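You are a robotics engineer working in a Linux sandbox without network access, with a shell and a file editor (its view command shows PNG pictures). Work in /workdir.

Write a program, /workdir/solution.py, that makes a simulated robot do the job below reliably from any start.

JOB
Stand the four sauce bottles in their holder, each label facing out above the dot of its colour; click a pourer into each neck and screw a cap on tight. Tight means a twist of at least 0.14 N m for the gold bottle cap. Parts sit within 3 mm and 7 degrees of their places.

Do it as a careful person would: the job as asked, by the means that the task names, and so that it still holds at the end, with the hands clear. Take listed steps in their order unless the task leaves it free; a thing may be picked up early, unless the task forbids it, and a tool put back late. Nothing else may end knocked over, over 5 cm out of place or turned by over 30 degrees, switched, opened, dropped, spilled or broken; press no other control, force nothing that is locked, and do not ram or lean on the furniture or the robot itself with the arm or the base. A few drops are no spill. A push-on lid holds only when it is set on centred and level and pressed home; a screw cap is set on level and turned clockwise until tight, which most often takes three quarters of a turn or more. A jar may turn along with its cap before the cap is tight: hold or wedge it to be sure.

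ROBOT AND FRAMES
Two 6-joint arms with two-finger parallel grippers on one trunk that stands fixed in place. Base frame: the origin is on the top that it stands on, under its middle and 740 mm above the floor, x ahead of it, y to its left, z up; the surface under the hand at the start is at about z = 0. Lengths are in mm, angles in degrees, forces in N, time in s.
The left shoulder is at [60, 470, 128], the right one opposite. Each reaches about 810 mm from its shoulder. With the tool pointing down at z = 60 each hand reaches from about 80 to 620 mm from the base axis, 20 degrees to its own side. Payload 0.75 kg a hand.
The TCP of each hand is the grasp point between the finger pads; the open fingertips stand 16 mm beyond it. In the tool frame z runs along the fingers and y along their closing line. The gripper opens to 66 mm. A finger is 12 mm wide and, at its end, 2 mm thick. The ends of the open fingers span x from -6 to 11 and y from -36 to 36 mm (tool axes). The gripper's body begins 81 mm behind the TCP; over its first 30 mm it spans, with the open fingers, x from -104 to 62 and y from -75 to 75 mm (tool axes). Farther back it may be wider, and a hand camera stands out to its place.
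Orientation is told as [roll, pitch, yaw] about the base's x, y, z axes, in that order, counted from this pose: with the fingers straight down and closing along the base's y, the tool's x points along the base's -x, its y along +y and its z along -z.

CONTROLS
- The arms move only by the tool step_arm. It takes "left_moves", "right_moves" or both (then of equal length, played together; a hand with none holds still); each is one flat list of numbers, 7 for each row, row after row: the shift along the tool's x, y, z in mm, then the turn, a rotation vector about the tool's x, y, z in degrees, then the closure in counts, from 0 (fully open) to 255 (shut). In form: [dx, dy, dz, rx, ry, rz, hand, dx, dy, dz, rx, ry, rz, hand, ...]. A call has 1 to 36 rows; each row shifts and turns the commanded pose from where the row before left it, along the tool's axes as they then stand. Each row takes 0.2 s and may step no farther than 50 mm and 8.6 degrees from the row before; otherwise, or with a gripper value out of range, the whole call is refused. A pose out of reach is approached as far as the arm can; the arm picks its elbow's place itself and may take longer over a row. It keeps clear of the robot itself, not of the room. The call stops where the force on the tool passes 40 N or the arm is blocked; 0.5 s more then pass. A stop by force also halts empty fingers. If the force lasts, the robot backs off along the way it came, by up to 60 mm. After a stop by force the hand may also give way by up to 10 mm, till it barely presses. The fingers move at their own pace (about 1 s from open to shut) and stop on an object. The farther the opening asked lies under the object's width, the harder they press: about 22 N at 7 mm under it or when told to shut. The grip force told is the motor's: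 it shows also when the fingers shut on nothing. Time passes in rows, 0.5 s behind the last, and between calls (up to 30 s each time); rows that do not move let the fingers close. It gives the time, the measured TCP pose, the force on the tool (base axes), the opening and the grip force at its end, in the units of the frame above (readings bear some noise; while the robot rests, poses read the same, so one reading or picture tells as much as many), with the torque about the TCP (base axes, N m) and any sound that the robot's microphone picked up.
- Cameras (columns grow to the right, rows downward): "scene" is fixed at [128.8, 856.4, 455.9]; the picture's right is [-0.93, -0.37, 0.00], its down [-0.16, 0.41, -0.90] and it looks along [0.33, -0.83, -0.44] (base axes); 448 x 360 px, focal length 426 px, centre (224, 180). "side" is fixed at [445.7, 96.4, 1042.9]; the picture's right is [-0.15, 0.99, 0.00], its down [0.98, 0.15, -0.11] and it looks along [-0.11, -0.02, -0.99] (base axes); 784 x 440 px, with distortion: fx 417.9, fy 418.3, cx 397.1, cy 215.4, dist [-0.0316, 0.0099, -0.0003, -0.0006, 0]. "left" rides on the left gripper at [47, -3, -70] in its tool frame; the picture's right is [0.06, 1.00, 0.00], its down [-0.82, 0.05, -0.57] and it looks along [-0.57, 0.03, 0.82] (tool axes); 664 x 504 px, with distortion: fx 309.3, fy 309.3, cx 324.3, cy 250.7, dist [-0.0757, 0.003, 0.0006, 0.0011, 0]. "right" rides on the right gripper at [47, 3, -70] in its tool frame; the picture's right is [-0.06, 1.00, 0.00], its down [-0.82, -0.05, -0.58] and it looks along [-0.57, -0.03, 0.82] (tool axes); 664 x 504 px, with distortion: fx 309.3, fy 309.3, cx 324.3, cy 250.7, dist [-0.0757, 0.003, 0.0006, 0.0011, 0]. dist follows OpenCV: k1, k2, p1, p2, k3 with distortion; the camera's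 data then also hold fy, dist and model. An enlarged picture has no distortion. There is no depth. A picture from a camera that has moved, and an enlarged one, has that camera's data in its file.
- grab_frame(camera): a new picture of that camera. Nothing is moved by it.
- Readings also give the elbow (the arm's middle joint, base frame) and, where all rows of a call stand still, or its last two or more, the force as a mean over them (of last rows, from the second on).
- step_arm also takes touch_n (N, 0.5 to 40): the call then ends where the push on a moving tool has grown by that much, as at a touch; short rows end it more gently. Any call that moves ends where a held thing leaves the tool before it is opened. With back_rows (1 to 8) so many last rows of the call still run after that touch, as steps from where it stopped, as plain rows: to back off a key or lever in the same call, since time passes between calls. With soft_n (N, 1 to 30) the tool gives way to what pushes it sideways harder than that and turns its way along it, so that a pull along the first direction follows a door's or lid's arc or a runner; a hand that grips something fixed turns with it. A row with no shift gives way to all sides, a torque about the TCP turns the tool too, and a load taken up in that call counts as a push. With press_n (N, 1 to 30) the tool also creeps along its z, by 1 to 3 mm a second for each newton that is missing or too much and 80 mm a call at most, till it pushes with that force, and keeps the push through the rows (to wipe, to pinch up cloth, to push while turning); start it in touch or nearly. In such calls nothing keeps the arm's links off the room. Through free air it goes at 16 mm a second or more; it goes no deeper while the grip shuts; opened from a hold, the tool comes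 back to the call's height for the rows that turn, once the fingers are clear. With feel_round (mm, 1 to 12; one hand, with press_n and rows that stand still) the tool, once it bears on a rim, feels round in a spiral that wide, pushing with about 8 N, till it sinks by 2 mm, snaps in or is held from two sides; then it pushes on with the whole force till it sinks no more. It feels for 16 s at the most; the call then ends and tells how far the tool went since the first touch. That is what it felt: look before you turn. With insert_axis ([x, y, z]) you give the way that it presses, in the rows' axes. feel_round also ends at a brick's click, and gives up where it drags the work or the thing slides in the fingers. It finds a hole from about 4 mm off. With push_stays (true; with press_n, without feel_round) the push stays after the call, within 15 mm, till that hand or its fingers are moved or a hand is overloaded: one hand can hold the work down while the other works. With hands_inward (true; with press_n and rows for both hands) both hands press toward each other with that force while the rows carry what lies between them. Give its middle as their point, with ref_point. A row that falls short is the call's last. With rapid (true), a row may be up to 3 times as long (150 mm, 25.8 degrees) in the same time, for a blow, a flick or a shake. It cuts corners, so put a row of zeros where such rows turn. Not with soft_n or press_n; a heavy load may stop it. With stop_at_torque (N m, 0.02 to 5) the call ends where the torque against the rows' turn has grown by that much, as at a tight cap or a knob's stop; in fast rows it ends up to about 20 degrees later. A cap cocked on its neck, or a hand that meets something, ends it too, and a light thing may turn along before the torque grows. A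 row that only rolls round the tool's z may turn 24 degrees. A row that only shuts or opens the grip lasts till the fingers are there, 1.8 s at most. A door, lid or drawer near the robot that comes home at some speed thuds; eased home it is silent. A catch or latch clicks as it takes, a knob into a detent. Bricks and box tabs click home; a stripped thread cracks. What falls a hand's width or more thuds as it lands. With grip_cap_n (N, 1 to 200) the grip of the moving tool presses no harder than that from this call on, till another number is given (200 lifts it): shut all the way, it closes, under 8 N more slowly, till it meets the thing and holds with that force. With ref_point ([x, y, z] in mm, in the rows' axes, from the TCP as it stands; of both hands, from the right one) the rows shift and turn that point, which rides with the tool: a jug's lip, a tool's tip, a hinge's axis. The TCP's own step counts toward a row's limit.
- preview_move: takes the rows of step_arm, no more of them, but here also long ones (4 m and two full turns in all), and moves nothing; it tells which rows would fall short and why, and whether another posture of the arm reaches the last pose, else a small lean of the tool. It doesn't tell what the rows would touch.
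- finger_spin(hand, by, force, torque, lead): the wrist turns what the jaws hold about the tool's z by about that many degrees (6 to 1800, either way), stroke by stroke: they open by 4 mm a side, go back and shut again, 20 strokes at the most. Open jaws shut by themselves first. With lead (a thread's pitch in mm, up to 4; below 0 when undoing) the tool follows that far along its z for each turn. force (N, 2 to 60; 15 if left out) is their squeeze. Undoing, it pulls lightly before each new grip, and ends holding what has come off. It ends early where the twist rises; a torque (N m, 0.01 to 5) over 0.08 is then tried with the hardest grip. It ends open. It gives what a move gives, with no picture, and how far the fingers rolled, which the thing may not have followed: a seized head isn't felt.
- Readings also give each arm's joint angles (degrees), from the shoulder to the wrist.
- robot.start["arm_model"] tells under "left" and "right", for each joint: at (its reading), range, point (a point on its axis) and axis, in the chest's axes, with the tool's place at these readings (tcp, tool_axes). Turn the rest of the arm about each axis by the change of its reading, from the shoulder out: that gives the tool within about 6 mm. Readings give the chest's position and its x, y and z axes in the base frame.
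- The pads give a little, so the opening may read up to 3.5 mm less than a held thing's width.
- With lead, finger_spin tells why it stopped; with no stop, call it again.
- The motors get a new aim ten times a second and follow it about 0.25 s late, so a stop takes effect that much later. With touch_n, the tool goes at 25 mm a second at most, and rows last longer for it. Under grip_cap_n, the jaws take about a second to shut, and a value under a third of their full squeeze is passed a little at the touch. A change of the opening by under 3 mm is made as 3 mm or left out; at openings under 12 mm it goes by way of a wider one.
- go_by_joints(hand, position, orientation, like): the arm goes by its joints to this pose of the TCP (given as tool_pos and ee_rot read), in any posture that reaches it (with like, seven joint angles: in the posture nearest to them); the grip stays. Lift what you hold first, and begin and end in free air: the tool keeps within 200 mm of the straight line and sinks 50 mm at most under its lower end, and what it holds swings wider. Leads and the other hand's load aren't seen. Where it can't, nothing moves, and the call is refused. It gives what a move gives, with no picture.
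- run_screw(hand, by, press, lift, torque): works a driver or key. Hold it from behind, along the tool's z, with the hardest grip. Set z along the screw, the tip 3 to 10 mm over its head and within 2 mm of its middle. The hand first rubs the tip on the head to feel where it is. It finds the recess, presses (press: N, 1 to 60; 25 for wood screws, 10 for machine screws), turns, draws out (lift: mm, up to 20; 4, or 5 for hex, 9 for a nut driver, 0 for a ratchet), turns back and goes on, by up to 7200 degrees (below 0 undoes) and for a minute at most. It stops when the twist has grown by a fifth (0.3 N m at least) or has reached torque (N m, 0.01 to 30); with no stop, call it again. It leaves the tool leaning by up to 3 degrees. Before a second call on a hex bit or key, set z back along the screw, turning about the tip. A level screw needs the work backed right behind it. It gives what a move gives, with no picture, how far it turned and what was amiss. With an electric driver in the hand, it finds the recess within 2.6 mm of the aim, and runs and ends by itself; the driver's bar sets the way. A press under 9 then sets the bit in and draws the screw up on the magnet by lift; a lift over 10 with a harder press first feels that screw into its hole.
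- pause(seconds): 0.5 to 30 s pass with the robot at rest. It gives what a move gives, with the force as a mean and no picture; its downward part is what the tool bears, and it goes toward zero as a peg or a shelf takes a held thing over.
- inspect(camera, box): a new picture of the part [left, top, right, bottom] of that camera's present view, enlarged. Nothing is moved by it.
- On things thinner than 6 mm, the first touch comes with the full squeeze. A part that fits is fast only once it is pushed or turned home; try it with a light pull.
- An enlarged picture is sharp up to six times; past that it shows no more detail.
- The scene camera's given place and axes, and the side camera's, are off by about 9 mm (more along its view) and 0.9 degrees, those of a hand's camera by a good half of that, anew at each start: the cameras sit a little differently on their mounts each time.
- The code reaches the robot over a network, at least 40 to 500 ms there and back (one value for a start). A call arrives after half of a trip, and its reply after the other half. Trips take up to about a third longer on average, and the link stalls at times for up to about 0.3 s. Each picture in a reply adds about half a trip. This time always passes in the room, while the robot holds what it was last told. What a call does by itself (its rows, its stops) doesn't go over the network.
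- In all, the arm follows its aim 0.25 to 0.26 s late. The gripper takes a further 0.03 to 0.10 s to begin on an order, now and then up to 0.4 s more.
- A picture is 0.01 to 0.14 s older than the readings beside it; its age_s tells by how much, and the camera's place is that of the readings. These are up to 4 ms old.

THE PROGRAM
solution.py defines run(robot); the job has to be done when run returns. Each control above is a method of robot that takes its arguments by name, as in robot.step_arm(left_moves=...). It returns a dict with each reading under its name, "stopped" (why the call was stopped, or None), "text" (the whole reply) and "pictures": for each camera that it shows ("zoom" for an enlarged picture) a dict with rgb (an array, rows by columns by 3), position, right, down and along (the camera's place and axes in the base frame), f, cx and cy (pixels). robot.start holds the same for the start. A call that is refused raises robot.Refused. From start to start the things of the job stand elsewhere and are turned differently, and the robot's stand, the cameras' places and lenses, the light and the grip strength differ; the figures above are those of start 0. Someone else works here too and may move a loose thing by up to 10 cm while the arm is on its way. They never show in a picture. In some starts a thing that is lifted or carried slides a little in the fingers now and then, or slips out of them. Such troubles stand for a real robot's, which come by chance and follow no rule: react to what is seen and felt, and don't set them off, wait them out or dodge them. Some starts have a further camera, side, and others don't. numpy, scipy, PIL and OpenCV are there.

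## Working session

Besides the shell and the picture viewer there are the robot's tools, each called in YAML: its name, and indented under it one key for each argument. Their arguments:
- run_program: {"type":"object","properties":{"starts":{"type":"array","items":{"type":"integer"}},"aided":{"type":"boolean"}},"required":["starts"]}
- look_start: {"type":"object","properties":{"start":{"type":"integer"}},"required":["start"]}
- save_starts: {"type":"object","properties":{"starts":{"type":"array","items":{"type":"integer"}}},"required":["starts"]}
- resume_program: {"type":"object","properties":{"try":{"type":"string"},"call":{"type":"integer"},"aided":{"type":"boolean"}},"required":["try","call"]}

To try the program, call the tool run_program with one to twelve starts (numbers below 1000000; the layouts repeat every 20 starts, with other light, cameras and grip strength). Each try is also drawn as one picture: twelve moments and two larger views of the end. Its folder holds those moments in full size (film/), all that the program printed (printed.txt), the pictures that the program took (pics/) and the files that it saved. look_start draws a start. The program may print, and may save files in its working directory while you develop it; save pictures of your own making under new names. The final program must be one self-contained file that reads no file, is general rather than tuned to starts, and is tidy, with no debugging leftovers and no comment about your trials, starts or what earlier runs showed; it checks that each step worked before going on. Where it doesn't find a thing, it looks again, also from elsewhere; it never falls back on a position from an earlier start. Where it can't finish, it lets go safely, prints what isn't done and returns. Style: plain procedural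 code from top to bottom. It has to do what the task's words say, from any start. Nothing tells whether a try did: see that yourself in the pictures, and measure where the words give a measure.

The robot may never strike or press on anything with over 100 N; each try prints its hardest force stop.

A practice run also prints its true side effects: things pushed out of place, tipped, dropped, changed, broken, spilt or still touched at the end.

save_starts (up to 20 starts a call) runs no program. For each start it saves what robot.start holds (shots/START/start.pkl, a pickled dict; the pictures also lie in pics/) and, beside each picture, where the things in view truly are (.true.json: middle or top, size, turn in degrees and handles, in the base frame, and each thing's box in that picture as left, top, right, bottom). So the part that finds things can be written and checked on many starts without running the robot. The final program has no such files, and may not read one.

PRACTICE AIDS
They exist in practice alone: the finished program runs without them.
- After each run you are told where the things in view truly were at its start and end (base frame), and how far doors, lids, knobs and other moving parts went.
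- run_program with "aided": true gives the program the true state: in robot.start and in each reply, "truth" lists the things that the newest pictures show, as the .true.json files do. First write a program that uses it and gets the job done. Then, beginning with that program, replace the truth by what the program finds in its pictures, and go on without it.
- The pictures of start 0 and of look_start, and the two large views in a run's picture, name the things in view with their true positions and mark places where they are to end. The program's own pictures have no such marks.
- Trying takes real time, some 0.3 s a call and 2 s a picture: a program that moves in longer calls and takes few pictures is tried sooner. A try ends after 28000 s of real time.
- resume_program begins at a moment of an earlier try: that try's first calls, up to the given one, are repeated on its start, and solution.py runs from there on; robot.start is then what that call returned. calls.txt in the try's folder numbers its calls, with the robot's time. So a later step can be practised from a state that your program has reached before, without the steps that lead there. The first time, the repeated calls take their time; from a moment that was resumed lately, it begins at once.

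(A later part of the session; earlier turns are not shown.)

```bash
cd /workdir && ls && wc -l src/*.py && cat mk.sh && cat src/a_base.py src/b_pic.py
```

```text
dev
mk.sh
pics
runs
shots
solution.py
src
start0
view
  142 src/a_base.py
  296 src/b_pic.py
  365 src/c_move.py
  159 src/d1_fit.py
  241 src/d2_see.py
  206 src/e_plan.py
  529 src/f_job.py
 1938 total
#!/bin/bash
# mk.sh [plain|--ck file]
cd /workdir
if [ "$1" = plain ]; then python3 dev/build.py src/*.py; else python3 dev/build.py src/*.py dev/spy.py dev/watch.py "$@"; fi
"""Stand four sauce bottles in their holder, click a pourer into each neck and screw a cap on.

Lengths are in mm and angles in radians. A pose is a position and a rotation matrix.
"""
from contextlib import suppress
from itertools import permutations, product
from types import SimpleNamespace as Record

import cv2
import numpy as np
from scipy.optimize import least_squares
from scipy.spatial.transform import Rotation

DEG = np.pi / 180
UP = np.array([0., 0., 1.])


class Trouble(Exception):
    """A step did not work out."""


class Lost(Trouble):
    """A thing is no longer where it was last seen."""


# ---------------------------------------------------------------- geometry

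def about_z(angle):
    c, s = np.cos(angle), np.sin(angle)
    return np.array([[c, -s, 0], [s, c, 0], [0, 0, 1]])


def about_y(angle):
    c, s = np.cos(angle), np.sin(angle)
    return np.array([[c, 0, s], [0, 1, 0], [-s, 0, c]])


def turn(vector):
    return cv2.Rodrigues(np.array(vector, float))[0]


def turn_vector(R):
    return Rotation.from_matrix(R).as_rotvec()


def unit(vector):
    return vector / np.maximum(np.linalg.norm(vector, axis=-1, keepdims=True), 1e-9)


def swing(start, end):
    """The smallest rotation that takes one direction into another."""
    axis = np.cross(start, end)
    return turn(unit(axis) * np.arctan2(np.linalg.norm(axis), start @ end))


def wrap(angle, period=2 * np.pi):
    return (angle + period / 2) % period - period / 2


def heading(angle):
    return np.array([np.cos(angle), np.sin(angle), 0.])


def bearing(vector):
    return np.arctan2(vector[1], vector[0])


def apart(a, b):
    """Distance seen from above."""
    return np.hypot(a[0] - b[0], a[1] - b[1])


def downward(yaw, lean=0.):
    """Tool axes: fingers down, camera side toward yaw, leaning about the closing line."""
    return about_z(yaw) @ about_y(lean) @ np.diag([1., -1., -1.])


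# ---------------------------------------------------------------- arm model

UPPER_ARM = np.array([59.55, 0., 300.])
FOREARM = 300.
WRIST_TO_TCP = 199.8
STRAIGHT = np.arctan2(UPPER_ARM[0], UPPER_ARM[2])
JOINT_LOW = np.array([-74.5, -95, 31, -120, 20, -168]) * DEG
JOINT_HIGH = np.array([74.5, 66, 165, 120, 122, 168]) * DEG
READ_AXES = np.diag([-1., 1., -1.])


def forward(arm, q):
    """Tool pose for waist, shoulder, elbow, forearm roll, wrist pitch and wrist roll."""
    upper = about_z(q[0]) @ about_y(q[1])
    fore = upper @ about_y(q[2])
    R = fore @ about_z(q[3]) @ about_y(q[4]) @ about_z(q[5])
    return arm.shoulder + upper @ UPPER_ARM + fore[:, 2] * FOREARM + R[:, 2] * WRIST_TO_TCP, R


def inverse(arm, p, R):
    """Joint angles for a tool pose; the elbow is straight where the pose is too far."""
    wrist = p - R[:, 2] * WRIST_TO_TCP - arm.shoulder
    upper = np.linalg.norm(UPPER_ARM)
    bend = np.arccos(np.clip((wrist @ wrist - upper ** 2 - FOREARM ** 2) / (2 * upper * FOREARM), -1, 1))
    lift = (np.arctan2(np.hypot(wrist[0], wrist[1]), wrist[2]) - STRAIGHT
            - np.arctan2(FOREARM * np.sin(bend), upper + FOREARM * np.cos(bend)))
    rest = (about_z(bearing(wrist)) @ about_y(lift + bend + STRAIGHT)).T @ R
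    return np.array([bearing(wrist), lift, bend + STRAIGHT, np.arctan2(rest[1, 2], rest[0, 2]),
                     np.arccos(np.clip(rest[2, 2], -1, 1)), np.arctan2(rest[2, 1], -rest[2, 0])])


def tool_pose(arm, q=None):
    """The true pose of the tool, now or at the readings q."""
    p, R = forward(arm, (arm.q if q is None else q) + arm.joint_errors)
    return p + arm.foot_error, R


def joints_for(arm, p, R):
    """The readings at which the tool truly has this pose, or None if it is out of reach."""
    q = inverse(arm, p - arm.foot_error, R) - arm.joint_errors
    return q if (q > JOINT_LOW).all() and (q < JOINT_HIGH).all() else None


def read_pose(reply, name):
    R = Rotation.from_euler('xyz', reply[name + '_ee_rot'], degrees=True).as_matrix() @ READ_AXES
    return np.array(reply[name + '_tool_pos'], float), R


def make_arm(robot, name, side):
    arm = Record(robot=robot, name=name, shoulder=np.array([60., 470. * side, 128.]), side=side,
                 joint_errors=np.zeros(6), foot_error=np.zeros(3), command=None, extra_lag=np.zeros((2, 6)),
                 opening=66., load=None, held_width=0., table=None, failed=[])
    take_readings(arm, robot.start)
    p, R = read_pose(robot.start, name)
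    picture = robot.start['pictures'][name]
    arm.given_mount = R.T @ (picture['position'] - p), R.T @ camera_axes(picture)
    arm.mount = arm.given_mount
    return arm


def take_readings(arm, reply):
    arm.q = inverse(arm, *read_pose(reply, arm.name))
    arm.width = reply[arm.name + '_grip_width']
    return reply


# ---------------------------------------------------------------- pictures

def camera_axes(picture):
    u, _, vt = np.linalg.svd(np.column_stack([picture['right'], picture['down'], picture['along']]))
    return u @ vt


def make_view(arm, picture):
    """A hand camera's picture, with colours relative to the table's."""
    view = Record(arm=arm, q=arm.q.copy(), f=np.array([picture['f'], picture.get('fy', picture['f'])]),
                  centre=np.array([picture['cx'], picture['cy']]) - .5,
                  dist=np.array(picture.get('dist', np.zeros(5)), float))
    rgb = cv2.GaussianBlur(picture['rgb'].astype('f4'), (0, 0), .7) + 8
    red, blue = tints(rgb)
    if arm.table is None:
        green = (red < -.06) & (blue < -.05) & (blue > -.45) & (rgb[..., 1] > 45)
        arm.table = np.array([np.median(red[green]), 0, np.median(blue[green])], 'f4')
    table = np.hypot(red - arm.table[0], blue - arm.table[2]) < .08
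    level = np.median(rgb[..., 1][table]) if table.mean() > .02 else np.median(rgb[..., 1])
    view.rgb = rgb / (level * np.exp(arm.table))
    place_view(view)
    return view


def place_view(view):
    p, R = tool_pose(view.arm, view.q)
    view.p, view.R = p + R @ view.arm.mount[0], R @ view.arm.mount[1]


def tints(rgb):
    return np.log(rgb[..., 0] / rgb[..., 1]), np.log(rgb[..., 2] / rgb[..., 1])


def to_pixels(view, local):
    """Pixels of points that are given in the camera's axes."""
    depth = np.maximum(local[..., 2], 1e-3)
    x, y = local[..., 0] / depth, local[..., 1] / depth
    r2 = np.minimum(x * x + y * y, 4)
    k1, k2, p1, p2, k3 = view.dist
    radial = 1 + r2 * (k1 + r2 * (k2 + r2 * k3))
    bent = [x * radial + 2 * p1 * x * y + p2 * (r2 + 2 * x * x), y * radial + p1 * (r2 + 2 * y * y) + 2 * p2 * x * y]
    return np.stack(bent, -1) * view.f + view.centre


def project(view, points):
    return to_pixels(view, (points - view.p) @ view.R)


def sample(image, pixels):
    """The image at a two-dimensional array of pixels; NaN outside."""
    return cv2.remap(image, np.clip(pixels, -9, 9999).astype('f4'), None, cv2.INTER_LINEAR,
                     borderMode=cv2.BORDER_CONSTANT, borderValue=(np.nan,) * 3)


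def is_table(rgb):
    return (np.hypot(*tints(rgb)) < .13) & (rgb[..., 1] > .4) & (rgb[..., 1] < 1.5)


def is_wood(rgb):
    red, blue = tints(rgb)
    return (red > .22) & (red < .95) & (blue > -.7) & (blue < 0) & (rgb[..., 1] > .2)


def is_white(rgb):
    red, blue = tints(rgb)
    return (red > .05) & (red < .5) & (blue > .03) & (blue < .5) & (rgb[..., 1] > 1.1)


def is_gold(rgb):
    red, blue = tints(rgb)
    return (red > .05) & (blue < -.3)


def is_anything(rgb):
    return rgb[..., 1] > 0


def is_dark(rgb):
    return rgb[..., 1] < .8


def redder(inner, outer):
    return inner[..., 0] - inner[..., 1] - outer[..., 0] + outer[..., 1]


def brighter(inner, outer):
    return inner[..., 1] - outer[..., 1]


def darker(inner, outer):
    return outer[..., 1] - inner[..., 1]


# ---------------------------------------------------------------- fitting outlines

def line(start, end, count, look):
    """Outline points along a line; seen from the camera, the inside lies on its left."""
    start, end = np.array(start, float), np.array(end, float)
    points = start + np.outer(.06 + .88 * (np.arange(count) + .5) / count, end - start)
    return points, np.tile(unit(end - start), (count, 1)), look


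def edge_frames(view, points, tangents):
    pixels = project(view, points)
    along = unit(project(view, points + tangents) - pixels)
    return pixels, along, np.column_stack([-along[:, 1], along[:, 0]])


def find_edges(view, points, tangents, look, width):
    """Seek an edge within width pixels of each point; gives its pixel (NaN if none) and normal.

    look holds a measure of the contrast across the edge and a test for either side.
    """
    contrast, inside, outside = look
    pixels, along, normal = edge_frames(view, points, tangents)
    steps = np.arange(-width - 2, width + 2.1, .5)
    across = pixels[:, None] + normal[:, None] * steps[:, None]
    profile = sum(sample(view.rgb, across + along[:, None] * k) for k in (-1, 0, 1)) / 3
    fall = contrast(profile[:, 2:-4], profile[:, 4:-2])
    before, here, after = fall[:, :-2], fall[:, 1:-1], fall[:, 2:]
    good = (here >= before) & (here >= after) & (here > .04) & inside(profile[:, :-8]) & outside(profile[:, 8:])
    pick = np.arange(len(points)), np.where(good, here, 0).argmax(1)
    shift = steps[4:-4][pick[1]] + .25 * (before - after)[pick] / ((before - 2 * here + after)[pick] - 1e-9)
    return pixels + normal * np.where(good[pick], shift, np.nan)[:, None], normal


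def fit_outline(view, outline, p, R, spread, widths):
    """Move a model from the pose p, R until its outline lies on the view's edges.

    spread tells how far it may shift and turn along its own axes. Gives None if too little is seen.
    """
    x, prior = np.zeros(6), np.diag(1 / np.maximum(spread, 1e-5) ** 2)
    for width in widths:
        at, axes = p + R @ x[:3], R @ turn(x[3:])
        parts = [part for part in outline(axes.T @ (view.p - at)) if len(part[0])]
        found = [find_edges(view, at + a @ axes.T, t @ axes.T, look, width) for a, t, look in parts]
        points, pixels, normal = (np.vstack(items) for items in (list(zip(*parts))[0], *zip(*found)))
        seen = np.isfinite(pixels[:, 0])
        if seen.sum() < 8:
            return None
        points, pixels, normal = points[seen], pixels[seen], normal[seen]

        def misses(x):
            return ((project(view, p + (x[:3] + points @ turn(x[3:]).T) @ R.T) - pixels) * normal).sum(1)

        for _ in range(4):
            miss = misses(x)
            slope = np.array([misses(x + step) - miss for step in np.eye(6) * 1e-4]).T * 1e4
            weighted = slope.T * 4 / (1 + (6 * miss / width) ** 2)
            x = x - np.linalg.solve(weighted @ slope + prior, weighted @ miss + prior @ x)
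    close = abs(misses(x)) < .35 * widths[-1]
    return Record(p=p + R @ x[:3], R=R @ turn(x[3:]), view=view, count=close.sum(), share=close.sum() / len(seen),
                  points=points[close], pixels=pixels[close], normal=normal[close])


HOLDER_HALF = np.array([155., 37.])
HOLDER_TOP = 32.
POCKETS = (-111., -37., 37., 111.)
POCKET_HALF = 22.3
POCKET_FLOOR = 10.


def sides(half_x, half_y, x=0.):
    """The sides of a rectangle, counterclockwise: start, end and outward direction."""
    corners = np.array([[x - half_x, -half_y, 0], [x + half_x, -half_y, 0], [x + half_x, half_y, 0], [x - half_x, half_y, 0]])
    return [(a, b, np.cross(unit(b - a), UP)) for a, b in zip(corners, np.roll(corners, -1, 0))]


def holder_outline(eye):
    rim, crease, parts = (redder, is_wood, is_table), (brighter, is_wood, is_wood), []
    for a, b, out in sides(*HOLDER_HALF):
        count, facing = int(np.linalg.norm(b - a) / 5), (eye - a) @ out / eye[2]
        parts.append(line(a + UP * HOLDER_TOP * (facing < 0), b + UP * HOLDER_TOP * (facing < 0), count, rim))
        if facing > .15:
            parts.append(line(a + UP * HOLDER_TOP, b + UP * HOLDER_TOP, count, crease))
    for x in POCKETS:
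        for a, b, out in sides(POCKET_HALF, POCKET_HALF, x):
            facing = (a - eye) @ out / eye[2]
            if .18 < facing < 1.5:
                parts.append(line(b + UP * 30, a + UP * 30, 8, crease))
                points, tangents, _ = line(a + UP * POCKET_FLOOR, b + UP * POCKET_FLOOR, 8, crease)
                mouth = points + (eye - points) * 22 / eye[2]
                open_to_view = abs((mouth - (a + b) / 2) @ tangents[0]) < POCKET_HALF - 3
                parts.append((points[open_to_view], tangents[open_to_view], crease))
    return parts


def finger_outline(eye):
    """The edges of the open fingertips in the tool's axes."""
    look, parts = (darker, is_dark, is_anything), []
    for s in (-1, 1):
        near, far, outer = np.array([8., 33.2 * s, 16]), np.array([-1.7, 33.2 * s, 16]), np.array([8., 35.1 * s, 16])
        rise_far, rise_outer = np.array([-.29, .06 * s, -1]), np.array([.27, .2 * s, -1])
        for a, b in ((outer + 16 * rise_outer, outer + 3 * rise_outer), (near + [-1.5, 0, 0], far + [1.5, 0, 0]),
                     (far + 4 * rise_far, far + 30 * rise_far)):
            parts.append(line(*(a, b)[::s], 9, look))
    return parts


# ---------------------------------------------------------------- maps of the table

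CELL = 3.
GRID = np.stack([*np.meshgrid(np.arange(-30, 790, CELL), np.arange(-640, 640, CELL), indexing='ij')], -1)
GRID = np.dstack([GRID, np.zeros(GRID.shape[:2])])


def from_above(view, height, grid=GRID):
    """The view laid onto the level plane at this height, one pixel to a cell of the grid."""
    return sample(view.rgb, project(view, grid + UP * height))


def stencil(size, cell, yaw=0.):
    """The coordinates of the cells round a middle one, along turned axes."""
    x, y = (np.indices((2 * size + 1,) * 2) - size) * cell
    return x * np.cos(yaw) + y * np.sin(yaw), y * np.cos(yaw) - x * np.sin(yaw)


def stands_out(plan, inner, outer):
    """For each cell, the plan's mean under one stencil less its mean under the rest of another."""
    kernel = inner / inner.sum() - (outer & ~inner) / max((outer & ~inner).sum(), 1)
    return cv2.filter2D(plan.astype('f4'), -1, kernel.astype('f4'), borderType=cv2.BORDER_CONSTANT)


def votes(views, height, test, grid=GRID):
    """For each cell at this height, the share of the views in which it passes a colour test."""
    plans = np.array([from_above(view, height, grid) for view in views])
    return test(plans).sum(0) / np.maximum(np.isfinite(plans[..., 1]).sum(0), 1)


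def spot_holder(views, doubt=1., least=90):
    """Seek a wooden bar with table all round; gives its fit in each view that shows at least so many edge points.

    doubt scales how far the views may err in height and tilt.
    """
    grid, best = GRID[::2, ::2], (.8 if len(views) == 1 else .5, None, None)
    wood = votes(views, HOLDER_TOP - 8, is_wood, grid) - votes(views, HOLDER_TOP - 8, is_table, grid)
    for yaw in np.arange(0, 180, 5) * DEG:
        x, y = stencil(32, 2 * CELL, yaw)
        score = stands_out(wood, *((abs(x) < HOLDER_HALF[0] + rim) & (abs(y) < HOLDER_HALF[1] + rim) for rim in (0, 24)))
        if score.max() > best[0]:
            best = score.max(), grid.reshape(-1, 3)[score.argmax()], yaw
    if best[1] is None:
        return []
    spread = [30, 30, 20 * doubt, .1 * doubt, .1 * doubt, .1]
    fits = [fit_outline(view, holder_outline, best[1], about_z(best[2]), spread, (12, 8, 6, 4, 3, 2, 2)) for view in views]
    return [fit for fit in fits if fit and fit.count > least and fit.share > least / 260]


# ---------------------------------------------------------------- calibration

def spot_fingers(arm, views):
    """The fingertips' edges in a blend of views, where they alone never show the table's green."""
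    blend, green = Record(**vars(views[0])), np.exp(arm.table) * [-.5, 1, -.5]
    shade = np.percentile([np.clip(view.rgb @ green / green.sum(), 0, 1.2) for view in views], 70, axis=0)
    blend.rgb = np.dstack([shade] * 3).astype('f4')
    blend.p, blend.R = arm.given_mount
    points, tangents = (np.vstack(items) for items in list(zip(*finger_outline(None)))[:2])
    inward = unit(np.cross(unit(blend.p - points), tangents))
    shifts = np.array(list(product(np.arange(-21, 22, 1.5), np.arange(-15, 16, 1.5), np.arange(-18, 19, 3.))))
    inside, outside = (sample(blend.rgb, project(blend, shifts[:, None] + points + inward * s)) for s in (1.2, -1.2))
    shift = shifts[np.nansum((outside - inside)[..., 1], 1).argmax()]
    fit = fit_outline(blend, finger_outline, shift, np.eye(3), [5, 5, 8, .01, .01, .01], (8, 6, 4, 3, 2))
    return fit if fit and fit.share > .7 else None


def adjust_arms(arms, fits, fingers):
    """Find the joint and camera errors that bring all fits of the holder into one pose.

    Gives the holder's place and yaw.
    """
    yaw = bearing(max(fits, key=lambda fit: fit.count).R[:, 0])
    place = np.median([fit.p for fit in fits], 0)
    flips = [about_z(np.pi * (fit.R[:, 0] @ heading(yaw) < 0)) for fit in fits]
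    spread = np.r_[np.array([1.5, .6, .6, 4, 3, 4, .5, .5, .5]) * DEG, 7, 7, 7, 4, 4, 3]

    def misses(x):
        for arm, own in zip(arms, x[3:].reshape(2, -1) * spread):
            arm.joint_errors, arm.foot_error = own[:6], own[12:]
            arm.mount = arm.given_mount[0] + own[9:12], turn(own[6:9]) @ arm.given_mount[1]
        at, axes, result = np.r_[place[:2] + x[:2] * 50, 0], about_z(yaw + x[2] * .1), []
        for fit, flip in zip(fits, flips):
            place_view(fit.view)
            result.append(((project(fit.view, at + fit.points[::3] @ (axes @ flip).T) - fit.pixels[::3]) * fit.normal[::3]).sum(1))
        for arm, fit in zip(arms, fingers):
            if fit:
                fit.view.p, fit.view.R = arm.mount
                result.append(((project(fit.view, fit.points) - fit.pixels) * fit.normal).sum(1))
        return result

    x = np.zeros(3 + 2 * len(spread))
    for loss in ('soft_l1', 'cauchy'):
        x = least_squares(lambda x: np.concatenate(misses(x) + [x * .7]), x, loss=loss, f_scale=1.5, max_nfev=25).x
    misses(x)
    return np.r_[place[:2] + x[:2] * 50, 0], yaw + x[2] * .1
```

```bash
cd /workdir && cat src/c_move.py
```

```text
# ---------------------------------------------------------------- room

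# Each kind is a stack of upright boxes: half length, half width, corner radius, top.
SHAPES = {'holder': [(155, 37, 0, 32)], 'bottle': [(21.5, 21.5, 3, 86), (16, 16, 16, 104)],
          'cap': [(16.5, 16.5, 16.5, 32)], 'pourer': [(13, 13, 13, 12), (7, 7, 7, 23)],
          'fallen bottle': [(52, 21.5, 3, 43)], 'fallen cap': [(16.5, 16.5, 3, 33)], 'fallen pourer': [(13, 13, 8, 26)],
          'post': [(50, 50, 50, 900)], 'shoulder': [(85, 85, 85, 200)], 'wall': [(200, 1000, 0, 900)]}
LEAFLET_HALF, LEAFLET_TOP, LEAFLET_LEAN = 210., 265., 160.
HAND_BOXES = [((-22, 25), (-75, 75), (-104, -76)), ((25, 64), (-12, 12), (-94, -66)),
              ((-122, -20), (-25, 25), (-142, -94)), ((-40, 35), (-28, 28), (-235, -104))]
HAND_BODY = np.array([point for box in HAND_BOXES for point in
                      product(*(np.linspace(low, high, 2 + int((high - low) / 26)) for low, high in box))])
TRAVEL_HEIGHT = 165.


def make_thing(kind, p, yaw=0.):
    return Record(kind=kind, p=np.array(p, float), yaw=yaw, round=kind in ('cap', 'pourer'), faces=np.zeros(4), tint=None)


def hand_points(opening):
    rise, across, out, side = np.array(list(product((0, 10, 22, 36, 50, 65, 82), (-1, 0, 1), (0, 1), (-1, 1)))).T
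    width = opening / 2 + np.where(out, 2 + np.minimum(.39 * rise, 26), .06 * rise)
    return np.vstack([HAND_BODY, np.column_stack([3 + across * np.minimum(5 + .28 * rise, 26), side * width, 16 - rise])])


def gap_to(thing, points):
    """How far each point is from a thing."""
    x, y, z = ((points - thing.p) @ about_z(thing.yaw)).T
    if thing.kind == 'leaflet':
        face = (z * LEAFLET_LEAN - x * LEAFLET_TOP) / np.hypot(LEAFLET_LEAN, LEAFLET_TOP)
        return np.max([abs(y) - LEAFLET_HALF, face, z - LEAFLET_TOP], 0) - 6
    gaps = []
    for half_x, half_y, radius, top in SHAPES[thing.kind]:
        dx, dy = abs(x) - half_x + radius, abs(y) - half_y + radius
        side = np.hypot(np.maximum(dx, 0), np.maximum(dy, 0)) + np.minimum(np.maximum(dx, dy), 0) - radius
        gaps.append(np.hypot(np.maximum(side, 0), np.maximum(z - top, 0)) + np.minimum(np.maximum(side, z - top), 0))
    return np.min(gaps, 0)


def room_for(points, things):
    return min(gap_to(thing, points).min() for thing in things)


def load_points(arm):
    """Points round the foot of what the hand holds, in the tool's axes."""
    if arm.load is None:
        return np.zeros((0, 3))
    half_x, half_y = SHAPES[arm.load.kind][0][:2]
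    return arm.grip.p + np.array(list(product((-half_x, 0, half_x), (-half_y, 0, half_y), (0,)))) @ arm.grip.R.T


def room_along(job, arm, path, opening, spare=()):
    """The least gap between the hand with its load and anything not spared, over a list of readings."""
    shape = np.vstack([hand_points(opening), load_points(arm)])
    points = np.vstack([p + shape @ R.T for p, R in (tool_pose(arm, q) for q in path)])
    others = [thing for thing in job.things if not any(thing is other for other in (arm.load, *spare))]
    return room_for(points, others)


# ---------------------------------------------------------------- moving

# How far each joint's command stays ahead of its reading after a move down or up its range,
# and how that grows with each metre that the wrist is out from the shoulder.
LAG = np.array([[-.12, -.3, -.75, -.2, -.17, -.2], [.12, .55, .05, .2, .17, .2]]) * DEG
LAG_BY_REACH = np.array([[0, -4.4, 0, 0, 0, 0], [0, -1.7, 0, 0, 0, 0]]) * DEG
LAG_RANGE = np.array([.1, .9, .5, .1, .2, .1]) * DEG
FAST, SLOW = 40., 10.


def closure(opening):
    return float(np.clip(255 * (1 - opening / 66), 0, 255))


def step(arm, rows, **options):
    moves = [float(value) for row in rows for value in (*row, closure(arm.opening))]
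    reply = take_readings(arm, arm.robot.step_arm(**{arm.name + '_moves': moves}, **options))
    if reply['stopped'] or 'press_n' in options or any('out of reach' in key for key in reply):
        arm.command = None
    return reply


def set_opening(arm, opening):
    arm.opening = opening
    return step(arm, np.zeros((2, 6)))


def subdivide(path, limit):
    """The same way through joint space in steps of limited size."""
    result = [path[0]]
    for a, b in zip(path, path[1:]):
        result += list(np.linspace(a, b, 2 + int(abs(b - a).max() / limit))[1:])
    return np.array(result)


def rows_through(arm, commands, speed):
    """Rows that lead through these joint commands, starting and ending gently."""
    commands = subdivide(commands, 2 * DEG)

    def rows_between(angles):
        poses = [forward(arm, q) for q in angles]
        return np.array([[*R.T @ (p2 - p), *turn_vector(R.T @ R2) / DEG] for (p, R), (p2, R2) in zip(poses, poses[1:])])

    fine = rows_between(commands)
    cost = np.maximum(np.linalg.norm(fine[:, :3], axis=1) / speed, np.linalg.norm(fine[:, 3:], axis=1) / min(8, speed / 2))
    cost = np.r_[0, np.cumsum(cost + 1e-6)]
    shares = np.r_[.5, np.ones(int(np.ceil(max(cost[-1] - 1, 0)))), .5]
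    marks = np.r_[0, np.cumsum(shares)] * cost[-1] / shares.sum()
    return rows_between(np.column_stack([np.interp(marks, cost, joint) for joint in commands.T]))


def lags(arm, q):
    reach = UPPER_ARM[0] * np.cos(q[1]) + UPPER_ARM[2] * np.sin(q[1]) + FOREARM * np.sin(q[1] + q[2])
    return LAG + LAG_BY_REACH * reach / 1000 + arm.extra_lag


def play(arm, commands, speed):
    """Send a list of joint commands that begins with the present one."""
    rows = np.vstack([rows_through(arm, commands, speed), np.zeros((1 + (speed < FAST), 6))])
    arm.command = None if arm.command is None else commands[-1]
    for first in range(0, len(rows), 36):
        reply = step(arm, rows[first:first + 36])
        if reply['stopped']:
            raise Trouble(f'the {arm.name} arm was stopped: {reply["stopped"]}')


def present_command(arm):
    return arm.q + lags(arm, arm.q).mean(0) if arm.command is None else arm.command


def follow(arm, path, speed=FAST, free=True):
    """Lead the arm through a list of readings, each joint's command running ahead by its lag.

    A move in free air also tells how large the lags really are.
    """
    commands, last, run = [present_command(arm)], arm.q, np.zeros(6)
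    for q in path:
        move = np.where(abs(q - last) > .02 * DEG, q - last, 0)
        commands.append(q + np.where(move == 0, commands[-1] - last, np.choose(move > 0, lags(arm, q))))
        commands[-1][2] = max(commands[-1][2], STRAIGHT + 16.5 * DEG)
        last, run = q, np.where(run * move < 0, 0, run) + move
    play(arm, commands, speed)
    if free and speed < FAST and arm.command is not None and last[2] > 42 * DEG:
        driven = np.array([run < -DEG, run > DEG])
        arm.extra_lag = np.clip(arm.extra_lag + .5 * driven * (last - arm.q), -LAG_RANGE, LAG_RANGE)


def find_command(arm):
    """After a stop or a press the arm's aim is unknown; a move by joints in free air sets it anew."""
    if arm.command is None:
        command = np.clip(present_command(arm), JOINT_LOW - DEG, JOINT_HIGH + DEG)
        p, R = forward(arm, command)
        angles = Rotation.from_matrix(R @ READ_AXES).as_euler('xyz', degrees=True)
        like = np.insert(command * [-arm.side, 1, 1, -arm.side, 1, -arm.side] / DEG, 2, 0)
        with suppress(arm.robot.Refused):
            take_readings(arm, arm.robot.go_by_joints(hand=arm.name, position=p.tolist(), orientation=angles.tolist(),
                                                      like=like.tolist()))
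            arm.command = command


def joints_leaning(arm, p, R, most):
    """Readings for a pose, leaning the fingers outward by up to most where it is too far."""
    axis = np.cross(unit((p - arm.shoulder) * [1, 1, 0]), UP)
    for lean in np.arange(0, most + 1e-6, DEG):
        q = joints_for(arm, p, turn(axis * lean) @ R)
        if q is not None:
            return q
    return None


def straight(arm, start, end, R, most=0.):
    """Readings along a straight line, or None if part of it is out of reach."""
    path = [joints_leaning(arm, p, R, most) for p in np.linspace(start, end, 2 + int(np.linalg.norm(end - start) / 15))]
    return None if any(q is None for q in path) else path


def rise(job, arm):
    """Go straight up till the fingers and their load clear everything on the table."""
    p, R = tool_pose(arm)
    lowest = (p + np.vstack([hand_points(66), load_points(arm)]) @ R.T)[:, 2].min()
    if lowest < TRAVEL_HEIGHT - 15:
        axis, path = np.cross(unit((p - arm.shoulder) * [1, 1, 0]), UP), []
        for height in np.linspace(0, TRAVEL_HEIGHT - lowest, 2 + int((TRAVEL_HEIGHT - lowest) / 15))[1:]:
            for lean in np.arange(30) * DEG:
                q = inverse(arm, p + UP * height - arm.foot_error, turn(axis * lean) @ R) - arm.joint_errors
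                if q[2] > min(JOINT_LOW[2], arm.q[2]):
                    break
            path.append(q)
        follow(arm, path, FAST / 2)
    find_command(arm)


def travel(job, arm, path):
    """Go high up to the start of a list of readings, past the leaflet if need be, and then along it."""
    rise(job, arm)

    def drawn_in(q):
        return np.r_[q[0], -8 * DEG, 82 * DEG, 0, 100 * DEG, q[5]]

    here, there = arm.q, path[0]
    ways = [[there], [drawn_in((here + there) / 2), there], [drawn_in(here), drawn_in(there), there]]
    rooms = [min(room_along(job, arm, subdivide([here] + way, 4 * DEG), 66), 20) for way in ways]
    way = ways[int(np.argmax(np.array(rooms) - [0, 2, 4]))]
    follow(arm, list(subdivide([here] + way, 10 * DEG)[1:]) + list(path[1:]))


def park(job, arm):
    goal = joints_for(arm, arm.shoulder + [270, 10 * arm.side, 172], downward(np.pi))
    if abs(goal - arm.q)[:3].max() > 8 * DEG:
        travel(job, arm, [goal])


def move_to(arm, p, R, speed=SLOW, free=True):
    path = straight(arm, tool_pose(arm)[0], p, R, 28 * DEG)
    if path is None:
        raise Trouble(f'a place is out of the {arm.name} arm\'s reach')
    follow(arm, path[1:], speed, free)


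def trim(arm, point, target, sideways, upward):
    """Bring a point that rides with the tool to a target, within these tolerances.

    The shoulder sticks too much for small turns, so the lighter joints make them.
    """
    def place(q):
        p, R = tool_pose(arm, q)
        return p + R @ point

    for _ in range(5):
        miss = target - place(arm.q)
        if np.hypot(*miss[:2]) < sideways and abs(miss[2]) < upward or np.linalg.norm(miss) > 14:
            break
        slopes = np.array([place(arm.q + change) - place(arm.q) for change in np.eye(6) * 1e-3]).T * 1e3
        used = [0 if abs(miss @ unit(slopes[:, 0])) > 2.5 else 3, 4] + [2] * int(abs(miss[2]) > upward)
        turns, command = np.zeros(6), present_command(arm)
        turns[used] = np.linalg.solve(slopes[:len(used), used], miss[:len(used)])
        way = np.sign(turns) * (abs(turns) * np.linalg.norm(slopes, axis=0) > .6 * sideways)
        lead = way * (arm.q + np.choose(way > 0, lags(arm, arm.q)) - command)
        play(arm, [command, command + way * (abs(turns) + np.clip(lead, 0, DEG))], SLOW)
    return target - place(arm.q)


# ---------------------------------------------------------------- looking

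ALL_ROUND = np.arange(0, 360, 15) * DEG
CLEAR_RAY = np.array([-np.sin(11 * DEG), 0, np.cos(11 * DEG)])


def snap(arm):
    return make_view(arm, arm.robot.grab_frame(camera=arm.name)['pictures'][arm.name])


def hide_fingers(view, opening=66.):
    """A copy of the view with the fingers blanked out."""
    p, R = tool_pose(view.arm, view.q)
    fingers, rgb = hand_points(opening)[len(HAND_BODY):], view.rgb.copy()
    fingers = fingers[(p + fingers @ R.T - view.p) @ view.R[:, 2] > 8]
    for side in (-1, 1):
        pixels = project(view, p + fingers[fingers[:, 1] * side > 0] @ R.T)
        corners = np.vstack([pixels + rim for rim in product((-5, 5), repeat=2)]).astype('i4')
        cv2.fillConvexPoly(rgb, cv2.convexHull(corners), (np.nan,) * 3)
    return Record(**{**vars(view), 'rgb': rgb})


def snap_enlarged(arm, target, radius):
    """An enlarged picture of what lies within radius of a point."""
    given = arm.robot.start['pictures'][arm.name]
    whole = Record(arm=arm, q=arm.q, f=given['f'], centre=np.array([given['cx'], given['cy']]), dist=np.zeros(5))
    place_view(whole)
    size = np.array(given['rgb'].shape[1::-1])
    half = size / size[1] * np.clip(1.2 * radius * whole.f / ((target - whole.p) @ whole.R[:, 2]), 42, size[1] / 2)
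    middle = np.clip(project(whole, target), half, size - half)
    reply = arm.robot.inspect(camera=arm.name, box=[int(edge) for edge in np.r_[middle - half, middle + half]])
    return make_view(arm, reply['pictures']['zoom'])


def make_way(job, arm):
    """Park the other arm."""
    park(job, job.arms[arm is job.arms[0]])


def in_sight(job, eye, points, spare):
    """Whether nothing on the table stands between an eye and these points."""
    rays = (points + (eye - points) * np.linspace(0, 1, 50)[:, None, None] ** 2).reshape(-1, 3)
    return room_for(rays, [thing for thing in job.things if thing is not spare]) > 1


def look_sideways(job, target, radius, worth):
    """Take an enlarged picture of a place from the side, from wherever worth(eye) is greatest."""
    options = []
    for arm, yaw, distance in product(job.arms, ALL_ROUND, (150, 220, 320, 440)):
        eye = np.r_[(target + heading(yaw) * distance)[:2], TRAVEL_HEIGHT + 100]
        q = joints_for(arm, eye - downward(yaw) @ arm.mount[0], downward(yaw))
        if q is not None and apart(eye, arm.shoulder) > 170:
            options.append((worth(eye), abs(q - arm.q)[[0, 1, 5]] @ [.06, .03, .02], arm, q))
    for value, _, arm, q in sorted(options, key=lambda option: option[1] - option[0]):
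        if value > 0 and room_along(job, arm, [q], 66) > 25:
            make_way(job, arm)
            arm.opening = 66.
            travel(job, arm, [q])
            return snap_enlarged(arm, target, radius)
    return None


def viewpoint(job, arm, target, eye, yaws):
    """Readings that put the camera at eye with the target clear of the fingers, for the first yaw that works."""
    for yaw in yaws:
        R = swing(downward(yaw) @ CLEAR_RAY, unit(target - eye)) @ downward(yaw)
        q = joints_for(arm, eye - R @ arm.mount[0], R)
        if q is not None and q[4] > 35 * DEG and room_along(job, arm, [q], 66) > 25:
            return q
    return None


def look_down(job, arm, target, distance, yaws, aside=0., slant=0., radius=None):
    """Take a picture of a place from above, or from nearer the shoulder where that is out of reach.

    With a radius, the picture is enlarged.
    """
    toward = unit((arm.shoulder - target) * [1, 1, 0])
    inward = heading(-arm.side * JOINT_HIGH[0] + arm.side * np.pi / 2)
    for slope, shift in sorted(product(np.arange(slant, 1.7, .1), np.arange(0, 1, .2)), key=sum):
        eye = target + distance * unit(UP + toward * slope + np.cross(UP, toward) * aside + inward * shift)
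        eye = target + (eye - target) * max(1, (TRAVEL_HEIGHT + 90 - target[2]) / (eye - target)[2])
        q = viewpoint(job, arm, target, eye, yaws)
        if q is not None:
            make_way(job, arm)
            arm.opening = 66.
            travel(job, arm, [q])
            return snap_enlarged(arm, target, radius) if radius else snap(arm)
    return None


def scan(job, aside=0.):
    """Pictures of the whole table, taken with both hands."""
    places = ((130, 330), (130, 80), (340, 80), (560, 80), (560, 380), (340, 380))
    views = [look_down(job, arm, np.array([x, y * arm.side, 0.]), 400, [np.pi + aside], aside, .35 * (x > 500))
             for arm in job.arms for x, y in places]
    return [view for view in views if view]


def survey(job):
    """Look the table over and calibrate both arms on the holder; gives the pictures."""
    for arm in job.arms:
        find_command(arm)
    views = scan(job)
    fits = [fit for view in views for fit in spot_holder([view])]
    if not fits:
        raise Trouble('the holder was not found')
    rough = max(fits, key=lambda fit: fit.count)
    place, across = np.median([fit.p for fit in fits], 0) * [1, 1, 0], bearing(rough.R[:, 1])
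    for arm in job.arms[::-1]:
        own = across + np.pi * (heading(across) @ (place - arm.shoulder) > 0)
        for distance, aside, slant, twist in ((270, -.45, 0, 0), (260, 0, .6, 0), (270, .45, 0, 0), (270, 0, 0, np.pi)):
            view = look_down(job, arm, place, distance, own + twist + np.array([0, .4, -.4, .8, -.8]), aside, slant)
            if view:
                views.append(view)
                fits += spot_holder([view])
    fingers = [spot_fingers(arm, [view for view in views if view.arm is arm]) for arm in job.arms]
    place, yaw = adjust_arms(job.arms, fits, fingers)
    for view in views:
        place_view(view)
    job.holder = make_thing('holder', place, yaw)
    job.things.append(job.holder)
    return views
```

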